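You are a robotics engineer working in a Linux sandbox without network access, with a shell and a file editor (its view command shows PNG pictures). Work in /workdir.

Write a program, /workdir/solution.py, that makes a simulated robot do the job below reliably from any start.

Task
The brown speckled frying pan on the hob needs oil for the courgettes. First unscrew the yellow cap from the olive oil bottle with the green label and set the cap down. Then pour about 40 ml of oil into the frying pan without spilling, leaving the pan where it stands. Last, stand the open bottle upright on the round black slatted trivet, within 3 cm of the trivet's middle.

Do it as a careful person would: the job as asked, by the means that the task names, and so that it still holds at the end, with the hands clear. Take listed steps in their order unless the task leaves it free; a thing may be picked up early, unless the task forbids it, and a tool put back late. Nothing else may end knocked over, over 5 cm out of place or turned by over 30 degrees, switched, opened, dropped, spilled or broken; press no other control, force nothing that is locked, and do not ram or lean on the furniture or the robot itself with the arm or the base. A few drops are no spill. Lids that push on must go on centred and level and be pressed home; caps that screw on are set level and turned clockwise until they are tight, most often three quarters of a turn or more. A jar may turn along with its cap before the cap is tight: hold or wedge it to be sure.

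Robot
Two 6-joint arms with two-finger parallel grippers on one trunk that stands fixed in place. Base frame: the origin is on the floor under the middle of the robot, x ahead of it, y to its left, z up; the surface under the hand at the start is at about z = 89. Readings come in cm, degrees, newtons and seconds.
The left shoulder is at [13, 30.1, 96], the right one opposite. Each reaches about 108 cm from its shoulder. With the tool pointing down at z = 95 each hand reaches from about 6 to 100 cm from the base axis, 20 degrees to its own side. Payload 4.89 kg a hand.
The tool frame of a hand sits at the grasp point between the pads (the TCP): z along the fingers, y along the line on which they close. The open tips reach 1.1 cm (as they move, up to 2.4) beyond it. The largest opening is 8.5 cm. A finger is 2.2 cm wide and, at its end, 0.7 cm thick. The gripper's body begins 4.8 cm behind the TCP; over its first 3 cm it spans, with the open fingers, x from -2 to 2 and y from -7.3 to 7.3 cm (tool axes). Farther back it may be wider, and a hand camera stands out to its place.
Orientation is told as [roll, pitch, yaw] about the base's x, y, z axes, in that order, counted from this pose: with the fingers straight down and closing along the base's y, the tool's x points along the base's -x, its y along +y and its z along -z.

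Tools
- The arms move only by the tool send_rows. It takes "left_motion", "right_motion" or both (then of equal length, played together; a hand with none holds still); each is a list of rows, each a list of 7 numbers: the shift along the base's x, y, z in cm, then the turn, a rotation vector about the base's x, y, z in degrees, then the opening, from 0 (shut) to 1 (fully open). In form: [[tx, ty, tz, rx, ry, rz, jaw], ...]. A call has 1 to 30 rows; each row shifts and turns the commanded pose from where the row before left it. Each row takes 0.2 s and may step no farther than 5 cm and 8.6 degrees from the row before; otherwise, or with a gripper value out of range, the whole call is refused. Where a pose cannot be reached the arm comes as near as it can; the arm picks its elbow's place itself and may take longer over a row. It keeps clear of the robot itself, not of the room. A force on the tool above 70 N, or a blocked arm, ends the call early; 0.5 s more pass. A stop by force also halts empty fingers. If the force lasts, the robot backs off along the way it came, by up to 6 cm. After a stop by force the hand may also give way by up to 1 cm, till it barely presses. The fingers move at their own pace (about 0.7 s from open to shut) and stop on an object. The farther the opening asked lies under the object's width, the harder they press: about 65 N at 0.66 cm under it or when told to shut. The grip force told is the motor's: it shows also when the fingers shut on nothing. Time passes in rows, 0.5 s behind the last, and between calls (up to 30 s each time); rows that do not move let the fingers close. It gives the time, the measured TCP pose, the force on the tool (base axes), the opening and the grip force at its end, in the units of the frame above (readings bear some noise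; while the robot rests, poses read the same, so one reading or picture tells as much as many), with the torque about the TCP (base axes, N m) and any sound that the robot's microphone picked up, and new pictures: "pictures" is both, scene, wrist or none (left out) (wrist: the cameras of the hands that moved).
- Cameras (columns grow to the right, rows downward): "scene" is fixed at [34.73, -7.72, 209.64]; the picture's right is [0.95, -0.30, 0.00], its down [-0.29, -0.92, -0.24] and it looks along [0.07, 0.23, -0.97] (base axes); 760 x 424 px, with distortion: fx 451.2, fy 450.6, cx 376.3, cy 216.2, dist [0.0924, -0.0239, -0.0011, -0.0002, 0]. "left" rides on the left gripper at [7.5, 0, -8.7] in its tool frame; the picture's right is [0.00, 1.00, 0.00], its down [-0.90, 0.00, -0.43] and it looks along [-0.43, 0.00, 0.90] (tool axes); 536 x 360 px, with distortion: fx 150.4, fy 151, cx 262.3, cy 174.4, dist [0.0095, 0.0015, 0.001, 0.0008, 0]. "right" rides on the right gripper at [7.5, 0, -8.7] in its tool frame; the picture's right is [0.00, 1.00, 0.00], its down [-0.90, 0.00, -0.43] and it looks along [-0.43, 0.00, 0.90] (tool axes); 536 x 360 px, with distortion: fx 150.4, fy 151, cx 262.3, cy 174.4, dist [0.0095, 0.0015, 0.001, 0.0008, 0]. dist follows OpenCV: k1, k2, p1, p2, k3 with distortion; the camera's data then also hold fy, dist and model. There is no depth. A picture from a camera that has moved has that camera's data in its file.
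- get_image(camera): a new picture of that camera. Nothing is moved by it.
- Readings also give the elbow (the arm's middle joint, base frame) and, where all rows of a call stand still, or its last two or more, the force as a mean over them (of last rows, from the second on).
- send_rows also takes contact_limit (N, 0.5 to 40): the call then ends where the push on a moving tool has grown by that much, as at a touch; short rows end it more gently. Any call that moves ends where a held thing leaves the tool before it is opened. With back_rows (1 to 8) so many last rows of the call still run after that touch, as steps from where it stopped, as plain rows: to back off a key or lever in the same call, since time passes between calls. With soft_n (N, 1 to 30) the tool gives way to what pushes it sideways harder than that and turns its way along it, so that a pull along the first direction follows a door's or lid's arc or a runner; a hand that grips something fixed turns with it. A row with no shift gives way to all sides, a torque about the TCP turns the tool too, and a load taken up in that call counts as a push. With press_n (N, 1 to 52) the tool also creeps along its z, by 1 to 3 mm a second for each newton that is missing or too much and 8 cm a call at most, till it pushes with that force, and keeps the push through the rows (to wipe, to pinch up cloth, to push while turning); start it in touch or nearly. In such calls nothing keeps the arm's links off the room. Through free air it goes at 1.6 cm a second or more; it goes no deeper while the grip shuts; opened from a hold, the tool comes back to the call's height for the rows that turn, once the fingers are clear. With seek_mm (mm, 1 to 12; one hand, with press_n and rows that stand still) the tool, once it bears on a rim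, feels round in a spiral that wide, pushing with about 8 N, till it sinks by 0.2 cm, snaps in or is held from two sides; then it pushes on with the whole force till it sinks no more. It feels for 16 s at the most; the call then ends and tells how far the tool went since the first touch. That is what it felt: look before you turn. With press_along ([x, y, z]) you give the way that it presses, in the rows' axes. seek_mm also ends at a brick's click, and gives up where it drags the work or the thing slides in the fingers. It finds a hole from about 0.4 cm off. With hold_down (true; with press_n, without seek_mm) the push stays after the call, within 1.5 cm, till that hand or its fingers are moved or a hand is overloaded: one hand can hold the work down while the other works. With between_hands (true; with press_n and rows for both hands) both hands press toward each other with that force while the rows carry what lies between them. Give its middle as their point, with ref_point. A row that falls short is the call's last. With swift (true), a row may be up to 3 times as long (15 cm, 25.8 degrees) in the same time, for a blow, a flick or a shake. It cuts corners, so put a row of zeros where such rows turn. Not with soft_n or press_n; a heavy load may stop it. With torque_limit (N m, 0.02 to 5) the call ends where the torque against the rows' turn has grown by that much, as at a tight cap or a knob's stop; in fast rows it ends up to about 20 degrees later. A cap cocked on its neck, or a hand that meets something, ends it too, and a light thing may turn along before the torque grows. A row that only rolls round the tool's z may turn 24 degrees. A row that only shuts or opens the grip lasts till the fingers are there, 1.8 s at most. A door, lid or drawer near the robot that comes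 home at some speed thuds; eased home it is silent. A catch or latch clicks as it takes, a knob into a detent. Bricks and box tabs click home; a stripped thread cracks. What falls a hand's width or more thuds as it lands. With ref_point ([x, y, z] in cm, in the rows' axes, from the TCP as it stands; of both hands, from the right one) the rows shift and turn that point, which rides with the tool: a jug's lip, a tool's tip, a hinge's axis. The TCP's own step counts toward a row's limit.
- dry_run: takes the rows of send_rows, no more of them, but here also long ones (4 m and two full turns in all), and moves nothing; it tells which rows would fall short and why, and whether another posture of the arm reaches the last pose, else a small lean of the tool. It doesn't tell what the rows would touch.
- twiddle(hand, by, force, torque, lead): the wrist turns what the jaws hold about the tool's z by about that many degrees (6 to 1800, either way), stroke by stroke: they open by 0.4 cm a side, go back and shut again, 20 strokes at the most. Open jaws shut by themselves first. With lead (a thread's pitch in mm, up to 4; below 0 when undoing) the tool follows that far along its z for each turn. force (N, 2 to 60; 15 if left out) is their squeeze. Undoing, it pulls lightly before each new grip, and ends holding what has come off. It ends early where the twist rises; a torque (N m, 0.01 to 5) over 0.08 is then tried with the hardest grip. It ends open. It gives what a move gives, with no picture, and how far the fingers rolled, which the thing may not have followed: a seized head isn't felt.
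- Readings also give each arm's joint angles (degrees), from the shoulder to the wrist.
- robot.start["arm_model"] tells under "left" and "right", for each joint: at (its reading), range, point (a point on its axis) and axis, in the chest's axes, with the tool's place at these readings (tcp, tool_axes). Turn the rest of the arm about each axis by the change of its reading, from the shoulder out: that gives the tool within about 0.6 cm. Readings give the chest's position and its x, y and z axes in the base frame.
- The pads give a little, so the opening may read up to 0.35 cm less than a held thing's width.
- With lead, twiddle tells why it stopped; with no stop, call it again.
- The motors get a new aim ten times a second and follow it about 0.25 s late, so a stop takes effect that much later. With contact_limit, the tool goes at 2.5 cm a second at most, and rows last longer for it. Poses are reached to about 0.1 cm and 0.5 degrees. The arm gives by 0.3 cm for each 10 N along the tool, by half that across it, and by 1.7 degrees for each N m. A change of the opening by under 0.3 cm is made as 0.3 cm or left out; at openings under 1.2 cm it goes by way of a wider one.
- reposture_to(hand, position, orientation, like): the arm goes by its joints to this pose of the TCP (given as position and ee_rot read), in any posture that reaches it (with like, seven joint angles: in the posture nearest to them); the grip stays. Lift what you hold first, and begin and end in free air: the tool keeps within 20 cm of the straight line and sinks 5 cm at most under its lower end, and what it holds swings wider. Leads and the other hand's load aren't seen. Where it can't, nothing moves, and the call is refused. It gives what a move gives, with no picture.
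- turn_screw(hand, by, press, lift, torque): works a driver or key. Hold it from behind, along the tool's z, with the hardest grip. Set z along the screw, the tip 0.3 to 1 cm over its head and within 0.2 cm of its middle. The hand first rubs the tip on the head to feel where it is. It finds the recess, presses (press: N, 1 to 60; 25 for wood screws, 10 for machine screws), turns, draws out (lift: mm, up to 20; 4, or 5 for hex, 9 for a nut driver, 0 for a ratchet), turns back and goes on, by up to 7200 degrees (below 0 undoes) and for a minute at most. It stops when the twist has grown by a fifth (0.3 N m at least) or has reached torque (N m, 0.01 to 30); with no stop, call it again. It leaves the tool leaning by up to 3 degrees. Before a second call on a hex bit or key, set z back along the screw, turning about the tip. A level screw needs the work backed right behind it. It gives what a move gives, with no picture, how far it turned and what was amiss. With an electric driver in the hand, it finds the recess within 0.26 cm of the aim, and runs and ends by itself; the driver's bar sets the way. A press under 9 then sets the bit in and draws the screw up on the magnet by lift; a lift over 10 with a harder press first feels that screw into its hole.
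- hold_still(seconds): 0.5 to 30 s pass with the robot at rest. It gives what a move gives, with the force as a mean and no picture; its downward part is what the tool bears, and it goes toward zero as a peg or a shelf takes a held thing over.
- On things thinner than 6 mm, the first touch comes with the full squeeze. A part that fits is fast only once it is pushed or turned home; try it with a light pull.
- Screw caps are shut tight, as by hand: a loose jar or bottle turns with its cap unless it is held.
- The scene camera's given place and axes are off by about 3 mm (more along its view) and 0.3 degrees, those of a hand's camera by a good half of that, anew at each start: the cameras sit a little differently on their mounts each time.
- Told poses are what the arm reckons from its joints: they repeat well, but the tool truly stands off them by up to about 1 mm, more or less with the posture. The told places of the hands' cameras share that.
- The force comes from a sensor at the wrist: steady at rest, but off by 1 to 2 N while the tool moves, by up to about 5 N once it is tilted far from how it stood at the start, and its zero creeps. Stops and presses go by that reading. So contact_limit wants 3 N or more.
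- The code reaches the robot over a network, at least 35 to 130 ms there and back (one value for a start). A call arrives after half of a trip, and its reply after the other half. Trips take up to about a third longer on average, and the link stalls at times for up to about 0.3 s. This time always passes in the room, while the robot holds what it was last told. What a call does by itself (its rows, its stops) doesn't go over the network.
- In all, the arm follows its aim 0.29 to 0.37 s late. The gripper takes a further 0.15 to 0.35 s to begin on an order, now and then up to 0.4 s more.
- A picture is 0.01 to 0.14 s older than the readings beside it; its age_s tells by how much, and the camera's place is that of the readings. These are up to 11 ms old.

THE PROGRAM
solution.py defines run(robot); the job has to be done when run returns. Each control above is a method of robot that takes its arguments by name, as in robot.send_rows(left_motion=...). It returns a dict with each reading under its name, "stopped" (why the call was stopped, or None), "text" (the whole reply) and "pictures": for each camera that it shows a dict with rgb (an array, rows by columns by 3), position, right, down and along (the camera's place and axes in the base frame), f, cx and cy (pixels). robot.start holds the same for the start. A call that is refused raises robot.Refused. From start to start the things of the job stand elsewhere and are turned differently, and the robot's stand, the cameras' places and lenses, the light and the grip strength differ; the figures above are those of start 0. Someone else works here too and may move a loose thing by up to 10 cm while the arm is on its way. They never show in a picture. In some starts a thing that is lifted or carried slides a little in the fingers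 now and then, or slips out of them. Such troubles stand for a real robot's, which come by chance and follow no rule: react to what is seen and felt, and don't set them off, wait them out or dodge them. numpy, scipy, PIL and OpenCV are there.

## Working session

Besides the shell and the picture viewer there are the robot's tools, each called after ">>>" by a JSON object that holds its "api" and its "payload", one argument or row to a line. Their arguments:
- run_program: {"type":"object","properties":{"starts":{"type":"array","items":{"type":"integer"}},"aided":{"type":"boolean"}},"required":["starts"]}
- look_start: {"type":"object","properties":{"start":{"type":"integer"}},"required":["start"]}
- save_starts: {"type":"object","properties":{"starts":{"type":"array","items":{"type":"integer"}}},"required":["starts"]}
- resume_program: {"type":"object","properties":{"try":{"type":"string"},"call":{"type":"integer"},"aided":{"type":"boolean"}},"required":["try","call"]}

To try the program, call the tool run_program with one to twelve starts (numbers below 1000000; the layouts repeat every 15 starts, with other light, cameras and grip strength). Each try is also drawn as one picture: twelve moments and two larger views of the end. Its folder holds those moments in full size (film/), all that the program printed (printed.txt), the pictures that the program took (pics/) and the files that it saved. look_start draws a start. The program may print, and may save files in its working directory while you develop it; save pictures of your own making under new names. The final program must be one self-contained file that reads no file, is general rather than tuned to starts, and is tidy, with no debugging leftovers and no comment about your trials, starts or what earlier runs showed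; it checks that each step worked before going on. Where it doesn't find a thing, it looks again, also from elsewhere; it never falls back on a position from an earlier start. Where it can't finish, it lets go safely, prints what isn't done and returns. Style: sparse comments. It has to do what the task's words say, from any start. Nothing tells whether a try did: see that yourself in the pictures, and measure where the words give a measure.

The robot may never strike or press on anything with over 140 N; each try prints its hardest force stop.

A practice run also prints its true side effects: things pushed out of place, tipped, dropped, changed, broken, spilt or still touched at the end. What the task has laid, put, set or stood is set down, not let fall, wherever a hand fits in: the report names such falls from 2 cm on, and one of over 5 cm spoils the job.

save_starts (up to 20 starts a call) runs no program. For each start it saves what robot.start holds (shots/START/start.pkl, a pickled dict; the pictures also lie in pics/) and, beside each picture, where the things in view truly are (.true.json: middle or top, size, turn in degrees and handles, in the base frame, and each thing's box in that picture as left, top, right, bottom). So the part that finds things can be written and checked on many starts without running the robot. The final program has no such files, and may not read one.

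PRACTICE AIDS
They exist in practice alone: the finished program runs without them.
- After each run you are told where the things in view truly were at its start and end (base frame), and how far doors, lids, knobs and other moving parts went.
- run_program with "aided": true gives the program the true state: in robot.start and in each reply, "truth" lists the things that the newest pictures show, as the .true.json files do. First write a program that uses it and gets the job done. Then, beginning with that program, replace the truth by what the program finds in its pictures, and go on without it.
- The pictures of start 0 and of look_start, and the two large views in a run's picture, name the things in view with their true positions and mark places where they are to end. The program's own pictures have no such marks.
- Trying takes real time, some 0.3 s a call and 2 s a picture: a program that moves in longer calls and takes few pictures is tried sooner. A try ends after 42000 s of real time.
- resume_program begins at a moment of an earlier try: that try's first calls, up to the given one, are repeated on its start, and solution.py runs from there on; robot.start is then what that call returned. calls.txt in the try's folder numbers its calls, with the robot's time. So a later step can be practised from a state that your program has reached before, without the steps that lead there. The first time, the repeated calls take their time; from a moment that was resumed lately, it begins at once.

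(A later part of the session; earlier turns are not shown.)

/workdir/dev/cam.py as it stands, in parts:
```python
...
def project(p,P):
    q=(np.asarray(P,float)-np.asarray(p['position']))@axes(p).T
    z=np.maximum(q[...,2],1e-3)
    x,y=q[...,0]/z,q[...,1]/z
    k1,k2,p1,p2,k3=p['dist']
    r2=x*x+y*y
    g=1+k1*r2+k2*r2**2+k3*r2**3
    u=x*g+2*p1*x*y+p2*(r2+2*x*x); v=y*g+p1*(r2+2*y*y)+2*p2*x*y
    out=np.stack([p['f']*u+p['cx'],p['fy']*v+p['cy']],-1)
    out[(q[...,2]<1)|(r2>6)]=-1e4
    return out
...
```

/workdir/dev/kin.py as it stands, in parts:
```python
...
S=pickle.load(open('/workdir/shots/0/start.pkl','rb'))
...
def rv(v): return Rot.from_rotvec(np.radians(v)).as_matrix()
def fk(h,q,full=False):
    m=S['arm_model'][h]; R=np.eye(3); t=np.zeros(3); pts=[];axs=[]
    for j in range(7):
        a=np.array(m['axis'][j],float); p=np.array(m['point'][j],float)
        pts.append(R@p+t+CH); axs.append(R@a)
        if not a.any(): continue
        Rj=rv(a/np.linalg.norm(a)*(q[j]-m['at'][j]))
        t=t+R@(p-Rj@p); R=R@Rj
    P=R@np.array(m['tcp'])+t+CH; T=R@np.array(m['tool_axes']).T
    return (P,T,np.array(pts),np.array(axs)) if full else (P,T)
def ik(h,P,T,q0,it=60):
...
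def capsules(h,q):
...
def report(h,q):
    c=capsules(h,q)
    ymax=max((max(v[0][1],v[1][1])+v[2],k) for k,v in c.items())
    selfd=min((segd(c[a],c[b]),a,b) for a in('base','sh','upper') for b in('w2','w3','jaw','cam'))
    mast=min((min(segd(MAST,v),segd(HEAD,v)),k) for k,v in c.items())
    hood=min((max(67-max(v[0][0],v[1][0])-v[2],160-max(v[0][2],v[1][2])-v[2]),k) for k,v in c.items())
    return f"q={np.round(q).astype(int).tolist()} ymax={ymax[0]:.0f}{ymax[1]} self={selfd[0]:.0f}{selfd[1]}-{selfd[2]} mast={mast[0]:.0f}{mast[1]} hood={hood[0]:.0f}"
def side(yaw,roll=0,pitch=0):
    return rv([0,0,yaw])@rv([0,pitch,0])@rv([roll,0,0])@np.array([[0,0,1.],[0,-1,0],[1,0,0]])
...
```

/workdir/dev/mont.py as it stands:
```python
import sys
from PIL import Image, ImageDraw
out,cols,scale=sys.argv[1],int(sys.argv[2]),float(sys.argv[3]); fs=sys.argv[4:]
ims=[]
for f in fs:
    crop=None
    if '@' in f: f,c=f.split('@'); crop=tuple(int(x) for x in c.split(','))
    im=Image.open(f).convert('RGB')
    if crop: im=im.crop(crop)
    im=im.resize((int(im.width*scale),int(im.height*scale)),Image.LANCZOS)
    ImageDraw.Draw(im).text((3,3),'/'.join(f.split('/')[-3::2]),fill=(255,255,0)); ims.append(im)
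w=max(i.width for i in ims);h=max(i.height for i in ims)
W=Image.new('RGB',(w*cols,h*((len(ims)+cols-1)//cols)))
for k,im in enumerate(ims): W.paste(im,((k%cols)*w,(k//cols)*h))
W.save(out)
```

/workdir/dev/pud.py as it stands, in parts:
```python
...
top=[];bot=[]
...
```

```bash
cd /workdir; ls runs/006_start0/pics runs/010_start0/pics | tr '\n' ' '; cat dev/e8.py; cat dev/cal.py; python dev/mont.py /tmp/a.png 3 0.95 runs/005_start0/pics/019_left.png runs/005_start0/pics/032_right.png runs/005_start0/pics/034_right.png runs/005_start0/pics/042_left.png runs/005_start0/pics/044_right.png runs/005_start0/pics/046_left.png
```

```text
runs/006_start0/pics: 090_right.json 090_right.png 091_left.json 091_left.png 092_scene.json 092_scene.png 110_right.json 110_right.png 112_left.json 112_left.png 113_scene.json 113_scene.png 136_right.json 136_right.png 137_left.json 137_left.png 138_scene.json 138_scene.png 160_right.json 160_right.png 161_left.json 161_left.png 163_scene.json 163_scene.png 183_left.json 183_left.png 183_scene.json 183_scene.png 184_right.json 184_right.png  runs/010_start0/pics: 088_scene.json 088_scene.png 090_scene.json 090_scene.png 091_scene.json 091_scene.png 092_scene.json 092_scene.png 093_scene.json 093_scene.png 094_scene.json 094_scene.png 095_scene.json 095_scene.png 096_scene.json 096_scene.png 097_scene.json 097_scene.png def run(robot):
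    b=Bot(robot); b.jaw={'left':0,'right':1}
    b.move('right',[60,-20,125],step=3)
    L=np.array([94,38.5,0.])
    def at(a,z,back=0,pitch=0,turn=4,**k):
        R=side(0,-a,pitch); P=L+[-back,0,0]-15.8*R[:,0]; P[2]=z; b.move('left',P,R,step=2,turn=turn,**k)
    b.still(WAIT)
    at(86,108.5,turn=6); robot.get_image(camera='scene'); at(ANG,108.5,turn=8)
    for k in range(N):
        r=b.last=robot.send_rows(left_motion=[[0,0,0,0,0,0,0]]*2,pictures='scene'); print('D',r['clock'],r['left_mean force'][2],r['pictures']['scene']['age_s'])
    at(70,108.5,turn=8)
from cam import *
import sys,glob
run=sys.argv[1]
D=np.array([[float(x) for x in l.split()[1:]] for l in open(run+'/printed.txt') if l.startswith('D ')])
fs=sorted(glob.glob(run+'/pics/*_scene.png'))[-len(D)-1:]
res=0.1
def feat(f):
    im=ortho(loadpic(f[:-4]),94,81,108,26,53,res).astype(np.float32)
    im=cv2.GaussianBlur(im,(0,0),2)+3
    return np.log(im[...,1]/im[...,2]),im[...,0]/im[...,1]>1.22
f0,m0=feat(fs[0]); X,Y=np.meshgrid(np.arange(108,81,-res),np.arange(53,26,-res),indexing='ij')
A=[];vis=[]
for f in fs[1:]:
    ft,m=feat(f); ok=cv2.erode((m&m0).astype(np.uint8),np.ones((7,7)))>0; d=ft-f0
    ok&=np.hypot(X-94.5,Y-39.6)<11.5
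    x,y,v=X[ok][::3],Y[ok][::3],d[ok][::3]; best=(-1,)
    for cx in np.arange(93,95.1,0.2):
        for cy in np.arange(37.5,41.5,0.2):
            r=np.hypot(x-cx,y-cy); o=np.argsort(r); c=np.cumsum(v[o]-0.16); k=np.argmax(c)
            if c[k]>best[0]: best=(c[k],cx,cy,r[o][k],np.median(v[o][:k+1]))
    A.append(np.pi*best[3]**2); vis.append(np.where(ok,np.clip(128+d*300,0,255),0).astype(np.uint8))
    print(np.round(best[1:],2),round(A[-1]),end=' | ')
A=np.array(A); print(); print(D[:,1],D[:,0])
g=(A>15)&(A<270); s=np.polyfit(A[g],D[g,1],1)[0]
print('thickness mm',s/9.81/0.915*1e4, 'range',A[g][[0,-1]])
cv2.imwrite('/tmp/o.png',cv2.resize(np.hstack(vis),None,fx=.6,fy=.6))
```

View /tmp/a.png

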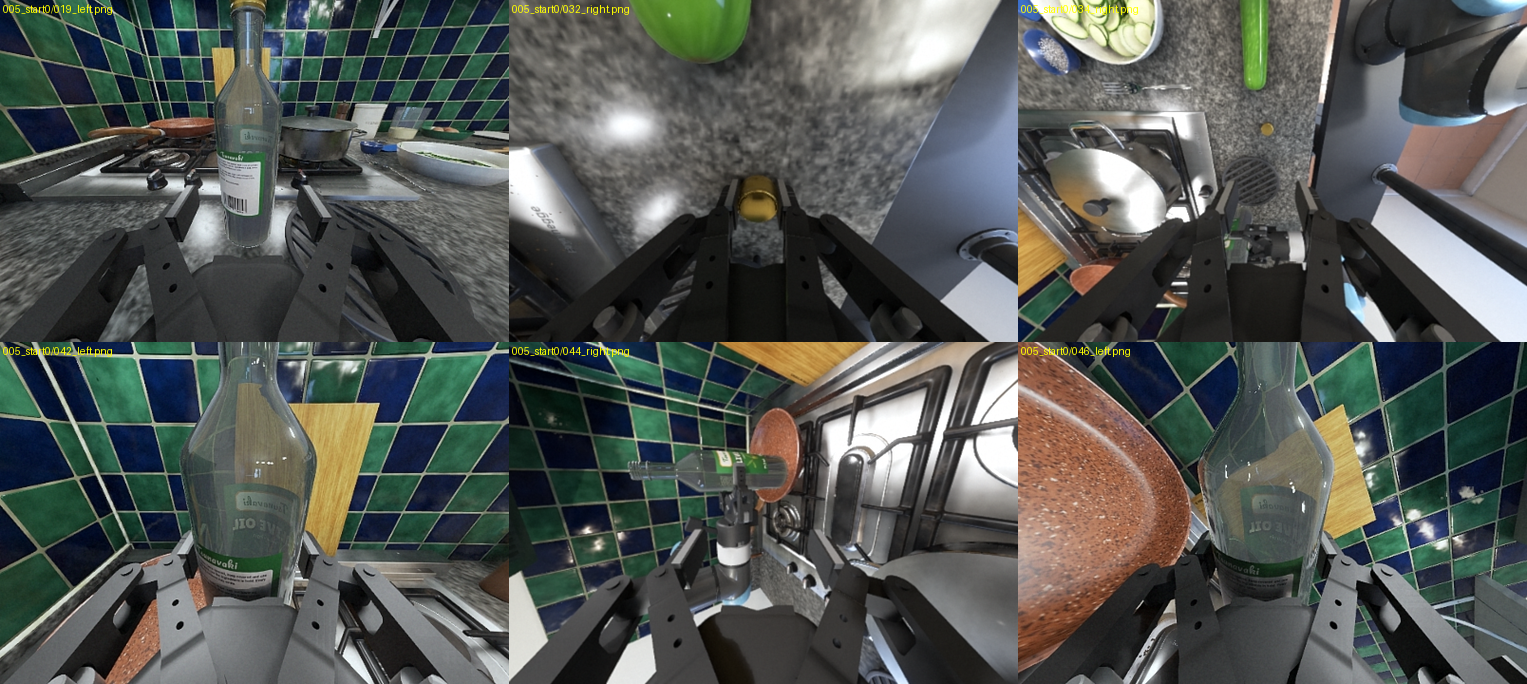

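```bash
cd /workdir/dev; cat > /tmp/g.py <<'E'
import sys; sys.path.insert(0,'/workdir/dev')
from kin import *
import itertools
print(S['arm_model']['left']['range'])
for (x,y) in [(45,12),(41,14),(50,16),(45,18),(55,17),(35,12),(30,10),(44,2),(41,-2),(34,-4),(39,-12),(28,-12),(52,3),(58,-8),(41.6,17.4),(35,24),(48,26)]:
    for yaw in (20,0,-20,-40):
        out=[]
        for back,z in ((0,102),(9,102),(9,122)):
            P=np.array([x,y,z])-back*side(yaw)[:,2]
            q,ok=ik('left',P,side(yaw),[37,-12,0,110,10,-107,0])
            out.append(('' if ok else 'X')+report('left',q).replace(' hood','|').split('|')[0].replace(', 0,',',',1).replace(', ',','))
        print((x,y),yaw,' || '.join(out[1:]))
E
python /tmp/g.py
```

```text
[[-170.0, 170.0], [-95.0, 112.0], [0.0, 0.0], [2.0, 164.0], [-66.0, 273.0], [-170.0, 170.0], [-175.0, 175.0]]
(45, 12) 20 Xq=[61,14,117,40,-171,0] ymax=48sh self=25upper-w2 mast=8w3 || Xq=[61,2,98,10,-171,0] ymax=48sh self=29upper-w2 mast=9w3
(45, 12) 0 q=[53,-2,134,42,-143,0] ymax=49elbow self=16sh-w3 mast=11w3 || q=[53,-16,113,7,-143,0] ymax=57elbow self=23upper-w3 mast=11w3
(45, 12) -20 q=[26,-23,149,36,-96,0] ymax=54elbow self=4sh-w3 mast=19sh || q=[26,-34,123,-1,-96,0] ymax=58elbow self=16upper-w3 mast=19sh
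(45, 12) -40 q=[-24,-38,155,26,-26,0] ymax=51w1 self=-1sh-w3 mast=10elbow || q=[-24,-45,126,-8,-26,0] ymax=51w1 self=14upper-w3 mast=10elbow
(41, 14) 20 Xq=[65,10,121,41,-175,0] ymax=48sh self=24upper-w2 mast=5w3 || Xq=[65,-2,101,10,-175,0] ymax=49elbow self=28upper-w3 mast=5w3
(41, 14) 0 q=[58,-6,138,42,-148,0] ymax=51elbow self=14sh-w3 mast=10w3 || q=[58,-20,116,6,-148,0] ymax=60elbow self=21upper-w3 mast=10w3
(41, 14) -20 q=[25,-34,153,30,-95,0] ymax=57elbow self=-0sh-w3 mast=19sh || q=[25,-42,126,-6,-95,0] ymax=59elbow self=14upper-w3 mast=19sh
(41, 14) -40 Xq=[-51,-72,158,8,1,12] ymax=48sh self=-4sh-w3 mast=-6elbow || Xq=[-50,-48,131,-48,0,-41] ymax=52w1 self=10upper-w3 mast=-1elbow
(50, 16) 20 q=[51,10,121,41,-161,0] ymax=48sh self=24upper-w2 mast=13elbow || q=[51,-2,102,9,-161,0] ymax=49elbow self=28upper-w3 mast=14w3
(50, 16) 0 q=[39,-6,138,42,-129,0] ymax=50elbow self=13sh-w3 mast=17w3 || q=[39,-20,115,6,-129,0] ymax=56elbow self=21upper-w3 mast=18w3
(50, 16) -20 q=[5,-25,150,35,-75,0] ymax=49elbow self=3sh-w3 mast=17elbow || q=[5,-36,124,-2,-75,0] ymax=49elbow self=16upper-w3 mast=18sh
(50, 16) -40 q=[-30,-26,151,34,-20,0] ymax=54w1 self=4sh-w3 mast=10elbow || q=[-30,-37,124,-3,-20,0] ymax=54w1 self=16upper-w3 mast=7elbow
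(45, 18) 20 q=[56,6,126,42,-166,0] ymax=48sh self=22upper-w2 mast=10w3 || q=[56,-7,106,9,-166,0] ymax=52elbow self=26upper-w3 mast=10w3
(45, 18) 0 q=[44,-12,143,41,-134,0] ymax=54elbow self=10sh-w3 mast=15w3 || q=[44,-26,119,3,-134,0] ymax=60elbow self=19upper-w3 mast=16w3
(45, 18) -20 q=[-6,-45,156,21,-64,0] ymax=48sh self=-3sh-w3 mast=18upper || q=[-6,-49,127,-12,-64,0] ymax=48sh self=13upper-w3 mast=18upper
(45, 18) -40 q=[-65,-55,157,12,15,0] ymax=50w1 self=-4sh-w3 mast=-2elbow || q=[-65,-54,128,-16,15,0] ymax=50w1 self=13upper-w3 mast=-1elbow
(55, 17) 20 q=[45,12,119,41,-155,0] ymax=48sh self=24upper-w2 mast=13elbow || q=[45,-1,100,10,-155,0] ymax=48sh self=28upper-w3 mast=17elbow
(55, 17) 0 q=[31,-4,136,42,-121,0] ymax=49elbow self=15sh-w3 mast=16elbow || q=[31,-17,114,7,-121,0] ymax=54elbow self=22upper-w3 mast=19sh
(55, 17) -20 q=[1,-17,146,39,-71,0] ymax=48sh self=6sh-w3 mast=14elbow || q=[1,-30,121,1,-71,0] ymax=48sh self=17upper-w3 mast=18elbow
(55, 17) -40 q=[-25,-14,144,40,-25,0] ymax=55w1 self=9sh-w3 mast=13elbow || q=[-25,-27,120,3,-25,0] ymax=55w1 self=19upper-w3 mast=11elbow
(35, 12) 20 Xq=[74,13,118,40,-184,0] ymax=48sh self=25base-jaw mast=-1w3 || Xq=[74,1,99,10,-184,0] ymax=48sh self=29upper-w2 mast=-1w3
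(35, 12) 0 q=[72,-2,135,42,-162,0] ymax=50elbow self=17sh-w3 mast=5w3 || q=[72,-16,113,7,-162,0] ymax=59elbow self=23upper-w3 mast=6w3
(35, 12) -20 q=[51,-27,151,34,-121,0] ymax=63elbow self=2sh-w3 mast=17w2 || q=[51,-38,124,-3,-121,0] ymax=68elbow self=15upper-w3 mast=17w2
(35, 12) -40 Xq=[-29,-76,161,-4,-23,0] ymax=48sh self=-7sh-w3 mast=10upper || Xq=[-4,-55,129,-16,-48,0] ymax=48sh self=12upper-w3 mast=19upper
(30, 10) 20 Xq=[82,16,114,39,-192,0] ymax=48sh self=25base-jaw mast=-4w2 || Xq=[82,4,95,9,-192,0] ymax=48sh self=28upper-jaw mast=-4w3
(30, 10) 0 Xq=[82,2,130,42,-172,0] ymax=48sh self=20sh-w3 mast=3w2 || Xq=[82,-11,110,8,-172,0] ymax=56elbow self=25upper-w3 mast=3w2
(30, 10) -20 q=[71,-18,147,38,-141,0] ymax=61elbow self=6sh-w3 mast=14w3 || q=[71,-31,122,1,-141,0] ymax=69elbow self=17upper-w3 mast=14w3
(30, 10) -40 Xq=[11,-66,159,4,-62,0] ymax=54elbow self=-6sh-w3 mast=18jaw || Xq=[4,-62,129,-23,-55,0] ymax=50elbow self=11upper-w3 mast=18jaw
(44, 2) 20 Xq=[67,25,100,35,-177,0] ymax=48sh self=28upper-w2 mast=11elbow || Xq=[67,15,82,7,-177,0] ymax=48sh self=29upper-w2 mast=11w3
(44, 2) 0 q=[64,11,120,41,-154,0] ymax=48sh self=24upper-w2 mast=5w3 || q=[64,-1,100,10,-154,0] ymax=48sh self=28upper-w3 mast=6w3
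(44, 2) -20 q=[50,-4,136,42,-120,0] ymax=50elbow self=15sh-w3 mast=13w3 || q=[50,-17,114,7,-120,0] ymax=57elbow self=21upper-w3 mast=13w3
(44, 2) -40 q=[19,-17,146,39,-69,0] ymax=51elbow self=7sh-w3 mast=18elbow || q=[19,-30,121,1,-69,0] ymax=54elbow self=17upper-w3 mast=18sh
(41, -2) 20 Xq=[72,29,93,33,-182,0] ymax=48sh self=28upper-w2 mast=8elbow || Xq=[72,20,75,6,-182,0] ymax=48sh self=29upper-w2 mast=11w3
(41, -2) 0 q=[70,16,113,39,-160,0] ymax=48sh self=26upper-w2 mast=3w3 || q=[70,4,95,9,-160,0] ymax=48sh self=29upper-w2 mast=3w3
(41, -2) -20 q=[59,1,131,42,-129,0] ymax=48sh self=18sh-w3 mast=8w3 || q=[59,-12,110,8,-129,0] ymax=55elbow self=24upper-w3 mast=9w3
(41, -2) -40 q=[34,-12,143,41,-84,0] ymax=52elbow self=9sh-w3 mast=20sh || q=[34,-26,119,3,-84,0] ymax=58elbow self=18upper-w3 mast=20sh
(34, -4) 20 Xq=[80,32,89,31,-190,0] ymax=48sh self=29upper-w2 mast=8elbow || Xq=[80,23,71,4,-190,0] ymax=48sh self=29upper-w2 mast=10w2
(34, -4) 0 q=[80,19,110,38,-170,0] ymax=48sh self=27upper-w2 mast=-2w3 || q=[80,8,91,9,-170,0] ymax=48sh self=29upper-w2 mast=-2w3
(34, -4) -20 q=[73,4,128,42,-143,0] ymax=48sh self=21upper-w3 mast=2w3 || q=[73,-9,108,9,-143,0] ymax=54elbow self=25upper-w3 mast=3w3
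(34, -4) -40 q=[51,-12,143,41,-101,0] ymax=54elbow self=9sh-w3 mast=14w3 || q=[51,-25,119,3,-101,0] ymax=62elbow self=19upper-w3 mast=14w3
(39, -12) 20 Xq=[77,41,72,24,-187,0] ymax=48sh self=29upper-w2 mast=2elbow || Xq=[77,36,52,-2,-187,0] ymax=48sh self=29upper-w2 mast=5elbow
(39, -12) 0 q=[76,28,96,34,-166,0] ymax=48sh self=28upper-w2 mast=7w3 || q=[76,18,78,6,-166,0] ymax=48sh self=29upper-w2 mast=7w3
(39, -12) -20 q=[69,14,116,40,-139,0] ymax=48sh self=25upper-w2 mast=3w3 || q=[69,3,97,9,-139,0] ymax=48sh self=28upper-w3 mast=3w3
(39, -12) -40 q=[53,2,130,42,-103,0] ymax=48sh self=19sh-w3 mast=12w3 || q=[53,-11,109,8,-103,0] ymax=54elbow self=24upper-w3 mast=12w3
(28, -12) 20 Xq=[86,42,71,23,-196,0] ymax=48sh self=29upper-w2 mast=4elbow || Xq=[86,37,50,-3,-196,0] ymax=48sh self=27upper-jaw mast=5fore
(28, -12) 0 Xq=[88,29,94,33,-178,0] ymax=48sh self=28upper-w2 mast=4fore || Xq=[88,20,76,6,-178,0] ymax=48sh self=29upper-w2 mast=5fore
(28, -12) -20 q=[84,15,114,40,-154,0] ymax=48sh self=26upper-w2 mast=-6w2 || q=[84,4,96,9,-154,0] ymax=48sh self=29upper-w3 mast=-6w2
(28, -12) -40 q=[72,1,131,43,-122,0] ymax=48sh self=18sh-w3 mast=4w2 || q=[72,-12,110,8,-122,0] ymax=56elbow self=23upper-w3 mast=4w2
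(52, 3) 20 q=[59,26,99,35,-169,0] ymax=48sh self=28upper-w2 mast=10elbow || q=[59,16,81,7,-169,0] ymax=48sh self=29upper-w2 mast=12elbow
(52, 3) 0 q=[53,12,118,41,-143,0] ymax=48sh self=24upper-w2 mast=13elbow || q=[53,0,99,10,-143,0] ymax=48sh self=28upper-w3 mast=14w3
(52, 3) -20 q=[37,-1,133,43,-107,0] ymax=48sh self=16sh-w3 mast=16elbow || q=[37,-14,112,8,-107,0] ymax=54elbow self=22upper-w3 mast=20sh
(52, 3) -40 q=[11,-8,139,42,-61,0] ymax=48sh self=12sh-w3 mast=14elbow || q=[11,-21,117,5,-61,0] ymax=50elbow self=20upper-w3 mast=18elbow
(58, -8) 20 q=[59,41,74,24,-169,0] ymax=48sh self=29upper-w2 mast=6elbow || q=[59,35,54,-2,-169,0] ymax=48sh self=29upper-w2 mast=7elbow
(58, -8) 0 q=[55,27,97,34,-145,0] ymax=48sh self=28upper-w2 mast=10elbow || q=[55,17,79,7,-145,0] ymax=48sh self=29upper-w2 mast=12elbow
(58, -8) -20 q=[44,16,114,39,-114,0] ymax=48sh self=26upper-w2 mast=13elbow || q=[44,4,95,9,-114,0] ymax=48sh self=28upper-w3 mast=15elbow
(58, -8) -40 q=[27,10,121,41,-77,0] ymax=48sh self=23upper-w2 mast=14elbow || q=[27,-3,102,9,-77,0] ymax=48sh self=26upper-w3 mast=15elbow
(41.6, 17.4) 20 Xq=[61,6,126,42,-171,0] ymax=48sh self=22upper-w2 mast=6w3 || Xq=[61,-7,106,9,-171,0] ymax=52elbow self=27upper-w3 mast=7w3
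(41.6, 17.4) 0 q=[52,-12,143,41,-142,0] ymax=55elbow self=10sh-w3 mast=13w3 || q=[52,-26,119,3,-142,0] ymax=62elbow self=19upper-w3 mast=13w3
(41.6, 17.4) -20 q=[-2,-54,157,14,-68,0] ymax=48sh self=-4sh-w3 mast=19sh || q=[-2,-53,128,-15,-68,0] ymax=48sh self=12upper-w3 mast=19sh
(41.6, 17.4) -40 Xq=[-66,-60,160,10,17,0] ymax=48sh self=-6sh-w3 mast=-3elbow || Xq=[-64,-56,129,-17,14,0] ymax=48sh self=12upper-w3 mast=-2elbow
(35, 24) 20 Xq=[67,-4,136,42,-177,0] ymax=50elbow self=14base-jaw mast=6w3 || Xq=[67,-17,114,7,-177,0] ymax=60elbow self=23upper-w3 mast=6w3
(35, 24) 0 q=[57,-28,151,33,-147,0] ymax=64elbow self=2sh-w3 mast=17w3 || q=[57,-38,124,-4,-147,0] ymax=70elbow self=16upper-w3 mast=17w2
(35, 24) -20 Xq=[14,-71,162,1,-88,0] ymax=57elbow self=-8sh-w3 mast=18sh || Xq=[26,-57,130,-17,-98,0] ymax=63elbow self=11upper-w3 mast=19sh
(35, 24) -40 Xq=[-130,-73,164,1,85,0] ymax=58sh self=-9upper-w3 mast=28fore || Xq=[-113,-56,130,-17,68,0] ymax=55w3 self=3upper-jaw mast=18elbow
(48, 26) 20 q=[41,-4,136,42,-151,0] ymax=49elbow self=15sh-w3 mast=16w3 || q=[41,-17,114,7,-151,0] ymax=56elbow self=22upper-w3 mast=17w3
(48, 26) 0 q=[14,-29,152,33,-104,0] ymax=52elbow self=1sh-w3 mast=18sh || q=[14,-39,125,-4,-104,0] ymax=54elbow self=15upper-w3 mast=18sh
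(48, 26) -20 Xq=[-70,-94,159,14,0,39] ymax=48sh self=-5sh-w3 mast=-8elbow || Xq=[-70,-68,129,-1,0,28] ymax=48sh self=14upper-w3 mast=-6elbow
(48, 26) -40 q=[-68,-32,153,31,18,0] ymax=57w1 self=1sh-w3 mast=11elbow || q=[-68,-41,125,-6,18,0] ymax=57w1 self=15upper-w3 mast=6elbow
```

```bash
cd /workdir/dev; cat pud.py; cat e7.py; ls ../runs/009_start0/pics | tr '\n' ' '; cat > /tmp/g.py <<'E'
import sys; sys.path.insert(0,'/workdir/dev')
from kin import *
for A,B,yw in [((38,10,130),(45,5,130),-20),((42,5,132),(47,0,132),-15),((45,0,132),(48,-3,130),-18)]:
  for ty in (0,90):
    qa,ok=ik('left',A,top(ty),[-30,-26,0,89,62,90,-30]); qb,ok2=ik('left',B,side(yw),[37,-12,0,99,-4,-107,0])
    print(A,B,ty,ok,ok2)
    for t in np.linspace(0,1,7):
        q=qa+(qb-qa)*t; c=capsules('left',q); P,T=fk('left',q)
        print('  ',np.round(P),'low',round(min(min(v[0][2],v[1][2])-v[2] for k,v in c.items() if k in('jaw','tipa','tipb','cam','w3','w2')),1),report('left',q))
E
python /tmp/g.py
```

```text
from cam import *
import sys,glob
from scipy.ndimage import map_coordinates
fs=sorted(glob.glob(sys.argv[1]+'/pics/*_left.png'))[-int(sys.argv[2]):]
res=0.15
def feat(p):
    im=ortho(p,94,81,108,26,53,res).astype(np.float32)
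    im=cv2.GaussianBlur(im,(0,0),1.5)+3
    return im,np.log(im[...,1]/im[...,2])
i0,f0=feat(loadpic(fs[0][:-4]))
top=[];bot=[]
for f in fs[1:]:
    p=loadpic(f[:-4]); im,ft=feat(p); d=ft-f0
    top.append(ortho(p,94,81,108,26,53,res)); bot.append(np.repeat(np.clip(128+d*300,0,255).astype(np.uint8)[...,None],3,2))
    m=(d>0.07).astype(np.uint8); n,l,st,ce=cv2.connectedComponentsWithStats(m)
    if n>1:
        k=1+np.argmax(st[1:,4]); c=float(np.median(d[l==k]))
        m=(d>c/2).astype(np.uint8); n,l,st,ce=cv2.connectedComponentsWithStats(m);k=1+np.argmax(st[1:,4])
        print(f[-12:],'area',round(st[k,4]*res*res,1),'box',np.round(st[k,2:4]*res,1),'c',np.round([108-ce[k,1]*res,53-ce[k,0]*res],1),'contrast',round(c,3),'integral',round(float(d[l==k].sum()*res*res),1))
cv2.imwrite('/tmp/o.png',np.vstack([np.hstack(top),np.hstack(bot)])[...,::-1])
def run(robot):
    b=Bot(robot); b.jaw={'left':0,'right':1}
    b.move('right',[38,-28,128],top(0))
    B=b.pose('left')[0]; print(B)
    o=[]
    for k in range(8):
        b.grip('right',k%2*0.5+0.5); o.append(b.still(0.5)['right_mean force'][2])
    print('jaw only',o)
    w0=scale(b,8)
    b.move('left',B+[0,0,3],step=1)
    b.move('left',[55,14,116],step=2); b.move('left',[75,24,116],side(0),step=2,pictures='wrist')
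    L=np.array([94,39,0.])
    def at(a,z,back=0,pitch=0,turn=4,**k):
        R=side(0,-a,pitch); P=L+[-back,0,0]-15.8*R[:,0]; P[2]=z; b.move('left',P,R,step=2,turn=turn,**k)
    def look(tag):
        at(58,111,6,12,turn=6,pictures='wrist'); print('look',tag,b.last['clock'])
    look('empty')
    at(82,108.5,turn=6); at(95,108.5); t0=b.last['clock']
    print([float(weigh(b,0.5)[2]) for _ in range(3)],t0,b.last['clock'])
    at(82,108.5); look('a')
    for t in (1.5,3,6,12,25):
        b.still(t); robot.get_image(camera='left'); print(b.last['clock'])
    b.move('left',[75,24,116],side(0),step=2); b.move('left',[55,14,116],step=2); b.move('left',B+[0,0,3],step=2)
    b.move('left',B-[0,0,1],step=0.3,contact_limit=5); b.brief('down','left')
    w1=scale(b,8)
    print('poured ml',(w0-w1)/9.81/0.915*1000)
036_right.json 036_right.png 128_left.json 128_left.png 130_left.json 130_left.png 138_left.json 138_left.png 140_left.json 140_left.png 142_left.json 142_left.png 145_left.json 145_left.png 148_left.json 148_left.png 151_left.json 151_left.png (38, 10, 130) (45, 5, 130) 0 True True
   [ 38.  10. 130.] low 128.9 q=[28, -4, 0, 70, 66, 90, 28] ymax=48sh self=28upper-w2 mast=15elbow hood=25
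   [ 26.   1. 130.] low 126.9 q=[29, -5, 0, 75, 55, 57, 23] ymax=49elbow self=28upper-w2 mast=16elbow hood=25
   [ 19.  -7. 136.] low 132.2 q=[31, -6, 0, 79, 43, 24, 19] ymax=50elbow self=28upper-w2 mast=17elbow hood=27
   [ 22. -12. 143.] low 135.9 q=[32, -8, 0, 84, 31, -8, 14] ymax=50elbow self=29upper-w2 mast=18elbow hood=29
   [ 30. -12. 144.] low 131.4 q=[34, -9, 0, 89, 20, -41, 9] ymax=51elbow self=29upper-w2 mast=19elbow hood=29
   [ 40.  -7. 139.] low 128.1 q=[35, -11, 0, 94, 8, -74, 5] ymax=52elbow self=28upper-w3 mast=20elbow hood=22
   [ 45.   5. 130.] low 125.8 q=[37, -12, 0, 99, -4, -107, 0] ymax=53elbow self=25upper-w3 mast=20sh hood=26
(38, 10, 130) (45, 5, 130) 90 True True
   [ 38.  10. 130.] low 128.9 q=[28, -4, 0, 70, 66, 90, 118] ymax=48sh self=28upper-w2 mast=15elbow hood=23
   [ 26.   1. 130.] low 127.1 q=[29, -5, 0, 75, 55, 57, 98] ymax=49elbow self=28upper-w2 mast=16elbow hood=25
   [ 19.  -7. 136.] low 133.4 q=[31, -6, 0, 79, 43, 24, 79] ymax=50elbow self=28upper-w2 mast=17tipa hood=27
   [ 22. -12. 143.] low 135.9 q=[32, -8, 0, 84, 31, -8, 59] ymax=50elbow self=29upper-w2 mast=18tipa hood=29
   [ 30. -12. 144.] low 131.4 q=[34, -9, 0, 89, 20, -41, 39] ymax=51elbow self=29upper-w2 mast=19elbow hood=29
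   [ 40.  -7. 139.] low 128.1 q=[35, -11, 0, 94, 8, -74, 20] ymax=52elbow self=28upper-w3 mast=20elbow hood=22
   [ 45.   5. 130.] low 125.8 q=[37, -12, 0, 99, -4, -107, 0] ymax=53elbow self=25upper-w3 mast=20sh hood=26
(42, 5, 132) (47, 0, 132) 0 True True
   [ 42.   5. 132.] low 130.9 q=[31, 7, 0, 56, 63, 90, 31] ymax=48sh self=28upper-w2 mast=14elbow hood=21
   [ 28.  -5. 132.] low 129.3 q=[33, 5, 0, 61, 51, 55, 26] ymax=48sh self=28upper-w2 mast=14elbow hood=22
   [ 21. -13. 140.] low 135.6 q=[35, 4, 0, 66, 40, 20, 20] ymax=48sh self=28upper-w2 mast=14elbow hood=24
   [ 24. -18. 147.] low 137.8 q=[37, 2, 0, 71, 29, -15, 15] ymax=48sh self=29upper-w2 mast=15elbow hood=25
   [ 33. -19. 148.] low 133.4 q=[40, 1, 0, 77, 17, -49, 10] ymax=48sh self=29upper-w2 mast=16elbow hood=26
   [ 43. -13. 141.] low 130.2 q=[42, -1, 0, 82, 6, -84, 5] ymax=48sh self=29upper-w2 mast=16elbow hood=19
   [ 47.   0. 132.] low 127.8 q=[44, -2, 0, 87, -5, -119, 0] ymax=48sh self=27upper-w3 mast=17elbow hood=24
(42, 5, 132) (47, 0, 132) 90 True True
   [ 42.   5. 132.] low 130.9 q=[31, 7, 0, 56, 63, 90, 121] ymax=48sh self=28upper-w2 mast=14elbow hood=21
   [ 28.  -5. 132.] low 129.5 q=[33, 5, 0, 61, 51, 55, 101] ymax=48sh self=28upper-w2 mast=14elbow hood=22
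   [ 21. -13. 140.] low 136.7 q=[35, 4, 0, 66, 40, 20, 80] ymax=48sh self=28upper-w2 mast=14elbow hood=24
   [ 24. -18. 147.] low 137.8 q=[37, 2, 0, 71, 29, -15, 60] ymax=48sh self=29upper-w2 mast=15elbow hood=25
   [ 33. -19. 148.] low 133.4 q=[40, 1, 0, 77, 17, -49, 40] ymax=48sh self=29upper-w2 mast=16elbow hood=26
   [ 43. -13. 141.] low 130.2 q=[42, -1, 0, 82, 6, -84, 20] ymax=48sh self=29upper-w2 mast=16elbow hood=19
   [ 47.   0. 132.] low 127.8 q=[44, -2, 0, 87, -5, -119, 0] ymax=48sh self=27upper-w3 mast=17elbow hood=24
(45, 0, 132) (48, -3, 130) 0 True True
   [ 45.   0. 132.] low 130.9 q=[34, 16, 0, 45, 60, 90, 34] ymax=48sh self=28upper-w2 mast=14elbow hood=18
   [ 31.  -9. 132.] low 129.2 q=[35, 13, 0, 52, 50, 56, 28] ymax=48sh self=28upper-w2 mast=14elbow hood=19
   [ 23. -16. 139.] low 135.1 q=[37, 11, 0, 59, 40, 21, 22] ymax=48sh self=28upper-w2 mast=13elbow hood=21
   [ 25. -21. 146.] low 137.2 q=[39, 8, 0, 66, 29, -13, 17] ymax=48sh self=29upper-w2 mast=14elbow hood=22
   [ 34. -22. 146.] low 132.4 q=[41, 6, 0, 73, 19, -48, 11] ymax=48sh self=29upper-w2 mast=14elbow hood=24
   [ 44. -16. 140.] low 128.7 q=[43, 3, 0, 80, 8, -82, 6] ymax=48sh self=29upper-w2 mast=15elbow hood=20
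   [ 48.  -3. 130.] low 125.8 q=[45, 1, 0, 87, -2, -117, 0] ymax=48sh self=28upper-w3 mast=16elbow hood=26
(45, 0, 132) (48, -3, 130) 90 True True
   [ 45.   0. 132.] low 130.9 q=[34, 16, 0, 45, 60, 90, 124] ymax=48sh self=28upper-w2 mast=14elbow hood=18
   [ 31.  -9. 132.] low 129.2 q=[35, 13, 0, 52, 50, 56, 103] ymax=48sh self=28upper-w2 mast=14elbow hood=19
   [ 23. -16. 139.] low 135.9 q=[37, 11, 0, 59, 40, 21, 82] ymax=48sh self=28upper-w2 mast=13elbow hood=21
   [ 25. -21. 146.] low 137.2 q=[39, 8, 0, 66, 29, -13, 62] ymax=48sh self=29upper-w2 mast=14elbow hood=22
   [ 34. -22. 146.] low 132.4 q=[41, 6, 0, 73, 19, -48, 41] ymax=48sh self=29upper-w2 mast=14elbow hood=24
   [ 44. -16. 140.] low 128.7 q=[43, 3, 0, 80, 8, -82, 21] ymax=48sh self=29upper-w2 mast=15elbow hood=20
   [ 48.  -3. 130.] low 125.8 q=[45, 1, 0, 87, -2, -117, 0] ymax=48sh self=28upper-w3 mast=16elbow hood=26
```

```bash
cd /workdir/dev; cat > /tmp/g.py <<'E'
import sys; sys.path.insert(0,'/workdir/dev')
from kin import *
from cam import project
import itertools
def campic(P,R):
    return dict(position=P+R@[7.5,0,-8.7],right=R@[0,1,0],down=R@[-.9,0,-.43],along=R@[-.43,0,.9],f=150.,fy=150.,cx=268,cy=178,dist=[0]*5)
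def vis(P,R,pts,neck=14.8):
    p=campic(P,R); uv=project(p,pts); ok=(uv[:,0]>6)&(uv[:,0]<530)&(uv[:,1]>6)&(uv[:,1]<354)
    t=np.linspace(0,1,80)[:,None,None]; S=(p['position']+(pts-p['position'])*t-P)@R
    rad=np.interp(S[...,0],[-13.01,-13,5,10,neck,neck+.01],[0,4.2,4.2,2,1.8,0],left=0,right=0)
    ok&=~(np.hypot(S[...,1],S[...,2])<rad).any(0)
    ok&=~((abs(S[...,0])<2.2)&(abs(S[...,1])<7.5)&(S[...,2]<1.5)).any(0)
    return ok,uv
a=np.radians(np.arange(0,360,5)); C=np.array([104.5,39.6,94])
pts=C+8*np.c_[np.cos(a),np.sin(a),0*a]
res=[]
for tilt,pitch,yaw,z,back,sidey in itertools.product((30,45,55,65,75),(0,12,24,36),(-25,),(110,114,118,122),(0,3,6),(0,3,6)):
    R=side(yaw,-tilt,pitch); M=C+rv([0,0,yaw])@[-back,sidey,0]; P=M-14.8*R[:,0]; P[2]=z
    if np.hypot(back,sidey)>7: continue
    ok,uv=vis(P,R,pts)
    if ok.mean()<.9: continue
    q,r=ik('left',P,R,[0,40,0,50,10,-70,-60])
    res.append((tilt,round(ok.mean(),2),pitch,yaw,z,back,sidey,r,np.round(P).tolist(),np.ptp(uv,axis=0).round().tolist(),report('left',q)))
for r in res: 
    if r[7] and r[1]>.97: print(r)
print('pour')
for yaw,pitch in itertools.product((0,-15,-25,-35),(0,15,25)):
  for C in ([104.5,39.6,94],[94.5,39.6,94],[104.5,44.6,94]):
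    R=side(yaw,-95,pitch); P=np.array(C)-15.8*R[:,0]; P[2]=108.5
    q,r=ik('left',P,R,[0,40,0,50,10,-70,-60]); print(yaw,pitch,C[:2],r,np.round(P),report('left',q))
E
python /tmp/g.py
```

```text
(65, np.float64(1.0), 24, -25, 114, 6, 0, np.True_, [91.0, 31.0, 114.0], [143.0, 110.0], 'q=[-10, 44, 0, 36, -38, -58, 49] ymax=59w1 self=23upper-w3 mast=20sh hood=21')
(65, np.float64(1.0), 24, -25, 118, 6, 0, np.True_, [91.0, 31.0, 118.0], [134.0, 99.0], 'q=[-10, 47, 0, 26, -46, -58, 49] ymax=59w1 self=22upper-w3 mast=20sh hood=17')
(75, np.float64(1.0), 24, -25, 114, 6, 3, np.True_, [93.0, 33.0, 114.0], [148.0, 126.0], 'q=[-11, 49, 0, 28, -42, -57, 58] ymax=61w1 self=22upper-w3 mast=20sh hood=21')
(75, np.float64(1.0), 24, -25, 118, 6, 0, np.True_, [92.0, 30.0, 118.0], [161.0, 126.0], 'q=[-9, 49, 0, 23, -47, -59, 59] ymax=58w1 self=22upper-w3 mast=20sh hood=17')
(75, np.float64(1.0), 24, -25, 118, 6, 3, np.True_, [93.0, 33.0, 118.0], [142.0, 113.0], 'q=[-11, 54, 0, 13, -52, -57, 58] ymax=61w1 self=21upper-w3 mast=20sh hood=17')
pour
0 0 [104.5, 39.6] True [104.  24. 108.] q=[4, 58, 0, 32, 0, -94, 95] ymax=48sh self=29upper-w3 mast=19sh hood=35
0 0 [94.5, 39.6] True [ 94.  24. 108.] q=[4, 40, 0, 64, 15, -94, 95] ymax=48sh self=29upper-w2 mast=19sh hood=27
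0 0 [104.5, 44.6] True [104.  29. 108.] q=[0, 56, 0, 37, 2, -90, 95] ymax=48sh self=29upper-w3 mast=19sh hood=34
0 15 [104.5, 39.6] False [105.  24. 108.] q=[4, 72, 0, -3, -36, -93, 96] ymax=48sh self=23upper-w3 mast=19sh hood=30
0 15 [94.5, 39.6] True [ 95.  24. 108.] q=[4, 45, 0, 47, -13, -94, 96] ymax=48sh self=27upper-w3 mast=19sh hood=28
0 15 [104.5, 44.6] False [105.  29. 108.] q=[0, 68, 0, 4, -33, -90, 95] ymax=48sh self=23upper-w3 mast=19sh hood=30
0 25 [104.5, 39.6] False [105.  24. 108.] q=[3, 68, 0, 2, -43, -93, 96] ymax=48sh self=22upper-w3 mast=19sh hood=29
0 25 [94.5, 39.6] True [ 95.  24. 108.] q=[4, 53, 0, 29, -34, -94, 97] ymax=48sh self=23upper-w3 mast=19sh hood=26
0 25 [104.5, 44.6] False [105.  29. 108.] q=[0, 65, 0, 7, -42, -90, 95] ymax=48sh self=22upper-w3 mast=19sh hood=28
-15 0 [104.5, 39.6] True [100.  24. 108.] q=[-2, 49, 0, 50, 8, -73, 95] ymax=49w1 self=29upper-w2 mast=19sh hood=30
-15 0 [94.5, 39.6] True [ 90.  24. 108.] q=[-2, 34, 0, 75, 19, -73, 95] ymax=49w1 self=29upper-w2 mast=19sh hood=24
-15 0 [104.5, 44.6] True [100.  29. 108.] q=[-6, 48, 0, 52, 9, -69, 95] ymax=54w1 self=29upper-w2 mast=19sh hood=29
-15 15 [104.5, 39.6] True [101.  24. 108.] q=[-1, 57, 0, 25, -24, -74, 91] ymax=49w1 self=25upper-w3 mast=19sh hood=29
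-15 15 [94.5, 39.6] True [ 91.  24. 108.] q=[-2, 37, 0, 61, -8, -74, 91] ymax=49w1 self=28upper-w3 mast=19sh hood=26
-15 15 [104.5, 44.6] True [101.  29. 108.] q=[-5, 56, 0, 28, -22, -70, 90] ymax=54w1 self=25upper-w3 mast=19sh hood=30
-15 25 [104.5, 39.6] False [101.  24. 108.] q=[-1, 62, 0, 12, -41, -75, 88] ymax=48sh self=22upper-w3 mast=19sh hood=27
-15 25 [94.5, 39.6] True [ 91.  24. 108.] q=[-1, 42, 0, 47, -26, -75, 88] ymax=48sh self=24upper-w3 mast=19sh hood=26
-15 25 [104.5, 44.6] False [101.  29. 108.] q=[-5, 74, 0, -13, -55, -72, 86] ymax=54w1 self=21upper-w3 mast=19sh hood=27
-25 0 [104.5, 39.6] True [ 98.  25. 108.] q=[-6, 46, 0, 55, 11, -59, 95] ymax=54w1 self=29upper-w2 mast=19sh hood=28
-25 0 [94.5, 39.6] True [ 88.  25. 108.] q=[-7, 31, 0, 79, 21, -58, 95] ymax=54w1 self=29upper-w2 mast=20sh hood=23
-25 0 [104.5, 44.6] True [ 98.  30. 108.] q=[-10, 45, 0, 56, 11, -55, 95] ymax=59w1 self=29upper-w2 mast=20sh hood=28
-25 15 [104.5, 39.6] True [ 98.  25. 108.] q=[-5, 53, 0, 33, -21, -61, 86] ymax=54w1 self=25upper-w3 mast=19sh hood=30
-25 15 [94.5, 39.6] True [ 88.  25. 108.] q=[-6, 35, 0, 65, -8, -60, 86] ymax=54w1 self=28upper-w3 mast=19sh hood=25
-25 15 [104.5, 44.6] True [ 98.  30. 108.] q=[-9, 52, 0, 34, -21, -57, 85] ymax=59w1 self=25upper-w3 mast=20sh hood=30
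-25 25 [104.5, 39.6] False [ 98.  25. 108.] q=[-5, 65, 0, 6, -47, -63, 82] ymax=53w1 self=21upper-w3 mast=19sh hood=27
-25 25 [94.5, 39.6] True [ 88.  25. 108.] q=[-5, 40, 0, 52, -27, -63, 81] ymax=53w1 self=24upper-w3 mast=19sh hood=26
-25 25 [104.5, 44.6] False [ 98.  30. 108.] q=[-9, 73, 0, -12, -57, -60, 80] ymax=58w1 self=20upper-w3 mast=20sh hood=27
-35 0 [104.5, 39.6] True [ 95.  27. 108.] q=[-10, 45, 0, 57, 11, -45, 95] ymax=59w1 self=29upper-w2 mast=20sh hood=28
-35 0 [94.5, 39.6] True [ 85.  27. 108.] q=[-12, 30, 0, 81, 21, -43, 95] ymax=59w1 self=29upper-w2 mast=20sh hood=23
-35 0 [104.5, 44.6] True [ 95.  32. 108.] q=[-14, 45, 0, 56, 11, -41, 95] ymax=64w1 self=29upper-w2 mast=21sh hood=28
-35 15 [104.5, 39.6] True [ 96.  27. 108.] q=[-9, 53, 0, 34, -24, -48, 81] ymax=59w1 self=25upper-w3 mast=20sh hood=30
-35 15 [94.5, 39.6] True [ 86.  27. 108.] q=[-11, 35, 0, 65, -11, -46, 80] ymax=59w1 self=27upper-w3 mast=20sh hood=25
-35 15 [104.5, 44.6] True [ 96.  32. 108.] q=[-13, 53, 0, 33, -26, -44, 79] ymax=64w1 self=25upper-w3 mast=21sh hood=30
-35 25 [104.5, 39.6] False [ 96.  26. 108.] q=[-8, 64, 0, 8, -51, -52, 73] ymax=58w1 self=21upper-w3 mast=20sh hood=27
-35 25 [94.5, 39.6] True [ 86.  26. 108.] q=[-10, 39, 0, 53, -31, -50, 72] ymax=58w1 self=24upper-w3 mast=20sh hood=26
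-35 25 [104.5, 44.6] False [ 96.  31. 108.] q=[-12, 63, 0, 10, -51, -48, 71] ymax=63w1 self=21upper-w3 mast=20sh hood=28
```

```bash
cd /workdir/dev; python - <<'E'
src=open('/tmp/g.py').read().split("a=np.radians")[0]
exec(src)
a=np.radians(np.arange(0,360,5)); C=np.array([103.5,39.6,94])
pts=C+7.5*np.c_[np.cos(a),np.sin(a),0*a]
rim=np.array([104.5,39.6,98.5])+14.1*np.c_[np.cos(a),np.sin(a),0*a]
res=[]
for tilt,pitch,yaw,z,back,sidey in itertools.product((40,50,60,70),(0,10,20),(0,-12),(110,113,116),(4,8,12),(-3,0,3)):
    R=side(yaw,-tilt,pitch); M=C+rv([0,0,yaw])@[-back,sidey,0]; P=M-14.8*R[:,0]; P[2]=z
    ok,uv=vis(P,R,pts)
    if ok.mean()<.8: continue
    q,r=ik('left',P,R,[0,40,0,50,10,-70,-60])
    if r and q[3]>20: res.append((back,tilt,-round(float(ok.mean()),2),'p',pitch,'yaw',yaw,z,sidey,'rim',round(float(vis(P,R,rim)[0].mean()),2),np.round(P).tolist(),np.ptp(uv,axis=0).round().tolist(),np.round(q[3])))
res.sort()
for k,g in itertools.groupby(res,key=lambda r:r[:2]):
    for r in list(g)[:4]: print(*r)
E
```

```text
4 50 -0.97 p 20 yaw -12 110 -3 rim 0.28 [93.0, 27.0, 110.0] [156.0, 99.0] 46.0
4 50 -0.97 p 20 yaw 0 110 -3 rim 0.28 [96.0, 25.0, 110.0] [156.0, 99.0] 33.0
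4 50 -0.92 p 20 yaw -12 113 -3 rim 0.32 [93.0, 27.0, 113.0] [145.0, 92.0] 41.0
4 50 -0.92 p 20 yaw 0 113 -3 rim 0.32 [96.0, 25.0, 113.0] [145.0, 92.0] 26.0
4 60 -1.0 p 20 yaw -12 110 0 rim 0.19 [94.0, 28.0, 110.0] [167.0, 116.0] 44.0
4 60 -1.0 p 20 yaw -12 113 0 rim 0.25 [94.0, 28.0, 113.0] [157.0, 106.0] 38.0
4 60 -1.0 p 20 yaw -12 116 0 rim 0.33 [94.0, 28.0, 116.0] [149.0, 98.0] 32.0
4 60 -1.0 p 20 yaw 0 110 0 rim 0.19 [97.0, 27.0, 110.0] [167.0, 116.0] 31.0
4 70 -1.0 p 20 yaw -12 110 3 rim 0.14 [96.0, 30.0, 110.0] [174.0, 135.0] 40.0
4 70 -1.0 p 20 yaw -12 113 3 rim 0.19 [96.0, 30.0, 113.0] [168.0, 123.0] 34.0
4 70 -1.0 p 20 yaw -12 116 3 rim 0.25 [96.0, 30.0, 116.0] [161.0, 113.0] 27.0
4 70 -1.0 p 20 yaw 0 110 3 rim 0.12 [98.0, 29.0, 110.0] [174.0, 135.0] 29.0
8 50 -0.97 p 20 yaw -12 116 -3 rim 0.44 [90.0, 28.0, 116.0] [109.0, 75.0] 49.0
8 50 -0.97 p 20 yaw 0 116 -3 rim 0.43 [92.0, 25.0, 116.0] [109.0, 75.0] 37.0
8 50 -0.96 p 10 yaw -12 110 -3 rim 0.35 [91.0, 28.0, 110.0] [154.0, 93.0] 65.0
8 50 -0.94 p 10 yaw 0 110 -3 rim 0.32 [94.0, 25.0, 110.0] [154.0, 93.0] 56.0
8 60 -1.0 p 10 yaw -12 110 0 rim 0.25 [92.0, 29.0, 110.0] [160.0, 110.0] 64.0
8 60 -1.0 p 10 yaw -12 113 0 rim 0.31 [92.0, 29.0, 113.0] [158.0, 103.0] 61.0
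8 60 -1.0 p 10 yaw -12 116 0 rim 0.38 [92.0, 29.0, 116.0] [155.0, 97.0] 57.0
8 60 -1.0 p 10 yaw 0 110 0 rim 0.25 [94.0, 27.0, 110.0] [160.0, 111.0] 56.0
8 70 -1.0 p 10 yaw -12 110 3 rim 0.19 [93.0, 31.0, 110.0] [159.0, 128.0] 63.0
8 70 -1.0 p 10 yaw -12 113 3 rim 0.26 [93.0, 31.0, 113.0] [162.0, 120.0] 59.0
8 70 -1.0 p 10 yaw 0 110 3 rim 0.19 [95.0, 29.0, 110.0] [159.0, 128.0] 56.0
8 70 -1.0 p 10 yaw 0 113 3 rim 0.24 [95.0, 29.0, 113.0] [162.0, 120.0] 52.0
12 50 -0.96 p 10 yaw -12 113 -3 rim 0.43 [87.0, 28.0, 113.0] [115.0, 75.0] 71.0
12 50 -0.96 p 10 yaw 0 113 -3 rim 0.44 [90.0, 25.0, 113.0] [115.0, 75.0] 63.0
12 50 -0.9 p 0 yaw 0 110 -3 rim 0.36 [92.0, 25.0, 110.0] [153.0, 88.0] 71.0
12 50 -0.9 p 10 yaw -12 116 -3 rim 0.44 [87.0, 28.0, 116.0] [112.0, 72.0] 68.0
12 60 -1.0 p 0 yaw -12 110 0 rim 0.33 [89.0, 30.0, 110.0] [155.0, 105.0] 79.0
12 60 -1.0 p 0 yaw 0 110 0 rim 0.32 [92.0, 27.0, 110.0] [154.0, 105.0] 72.0
12 60 -1.0 p 10 yaw -12 110 -3 rim 0.35 [87.0, 27.0, 110.0] [135.0, 102.0] 74.0
12 60 -1.0 p 10 yaw -12 113 -3 rim 0.38 [87.0, 27.0, 113.0] [134.0, 95.0] 71.0
12 70 -1.0 p 0 yaw -12 110 3 rim 0.28 [89.0, 31.0, 110.0] [147.0, 122.0] 79.0
12 70 -1.0 p 0 yaw 0 110 3 rim 0.28 [92.0, 29.0, 110.0] [147.0, 122.0] 73.0
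12 70 -1.0 p 10 yaw -12 110 0 rim 0.26 [88.0, 29.0, 110.0] [130.0, 120.0] 73.0
12 70 -1.0 p 10 yaw -12 113 -3 rim 0.36 [87.0, 26.0, 113.0] [154.0, 127.0] 70.0
```

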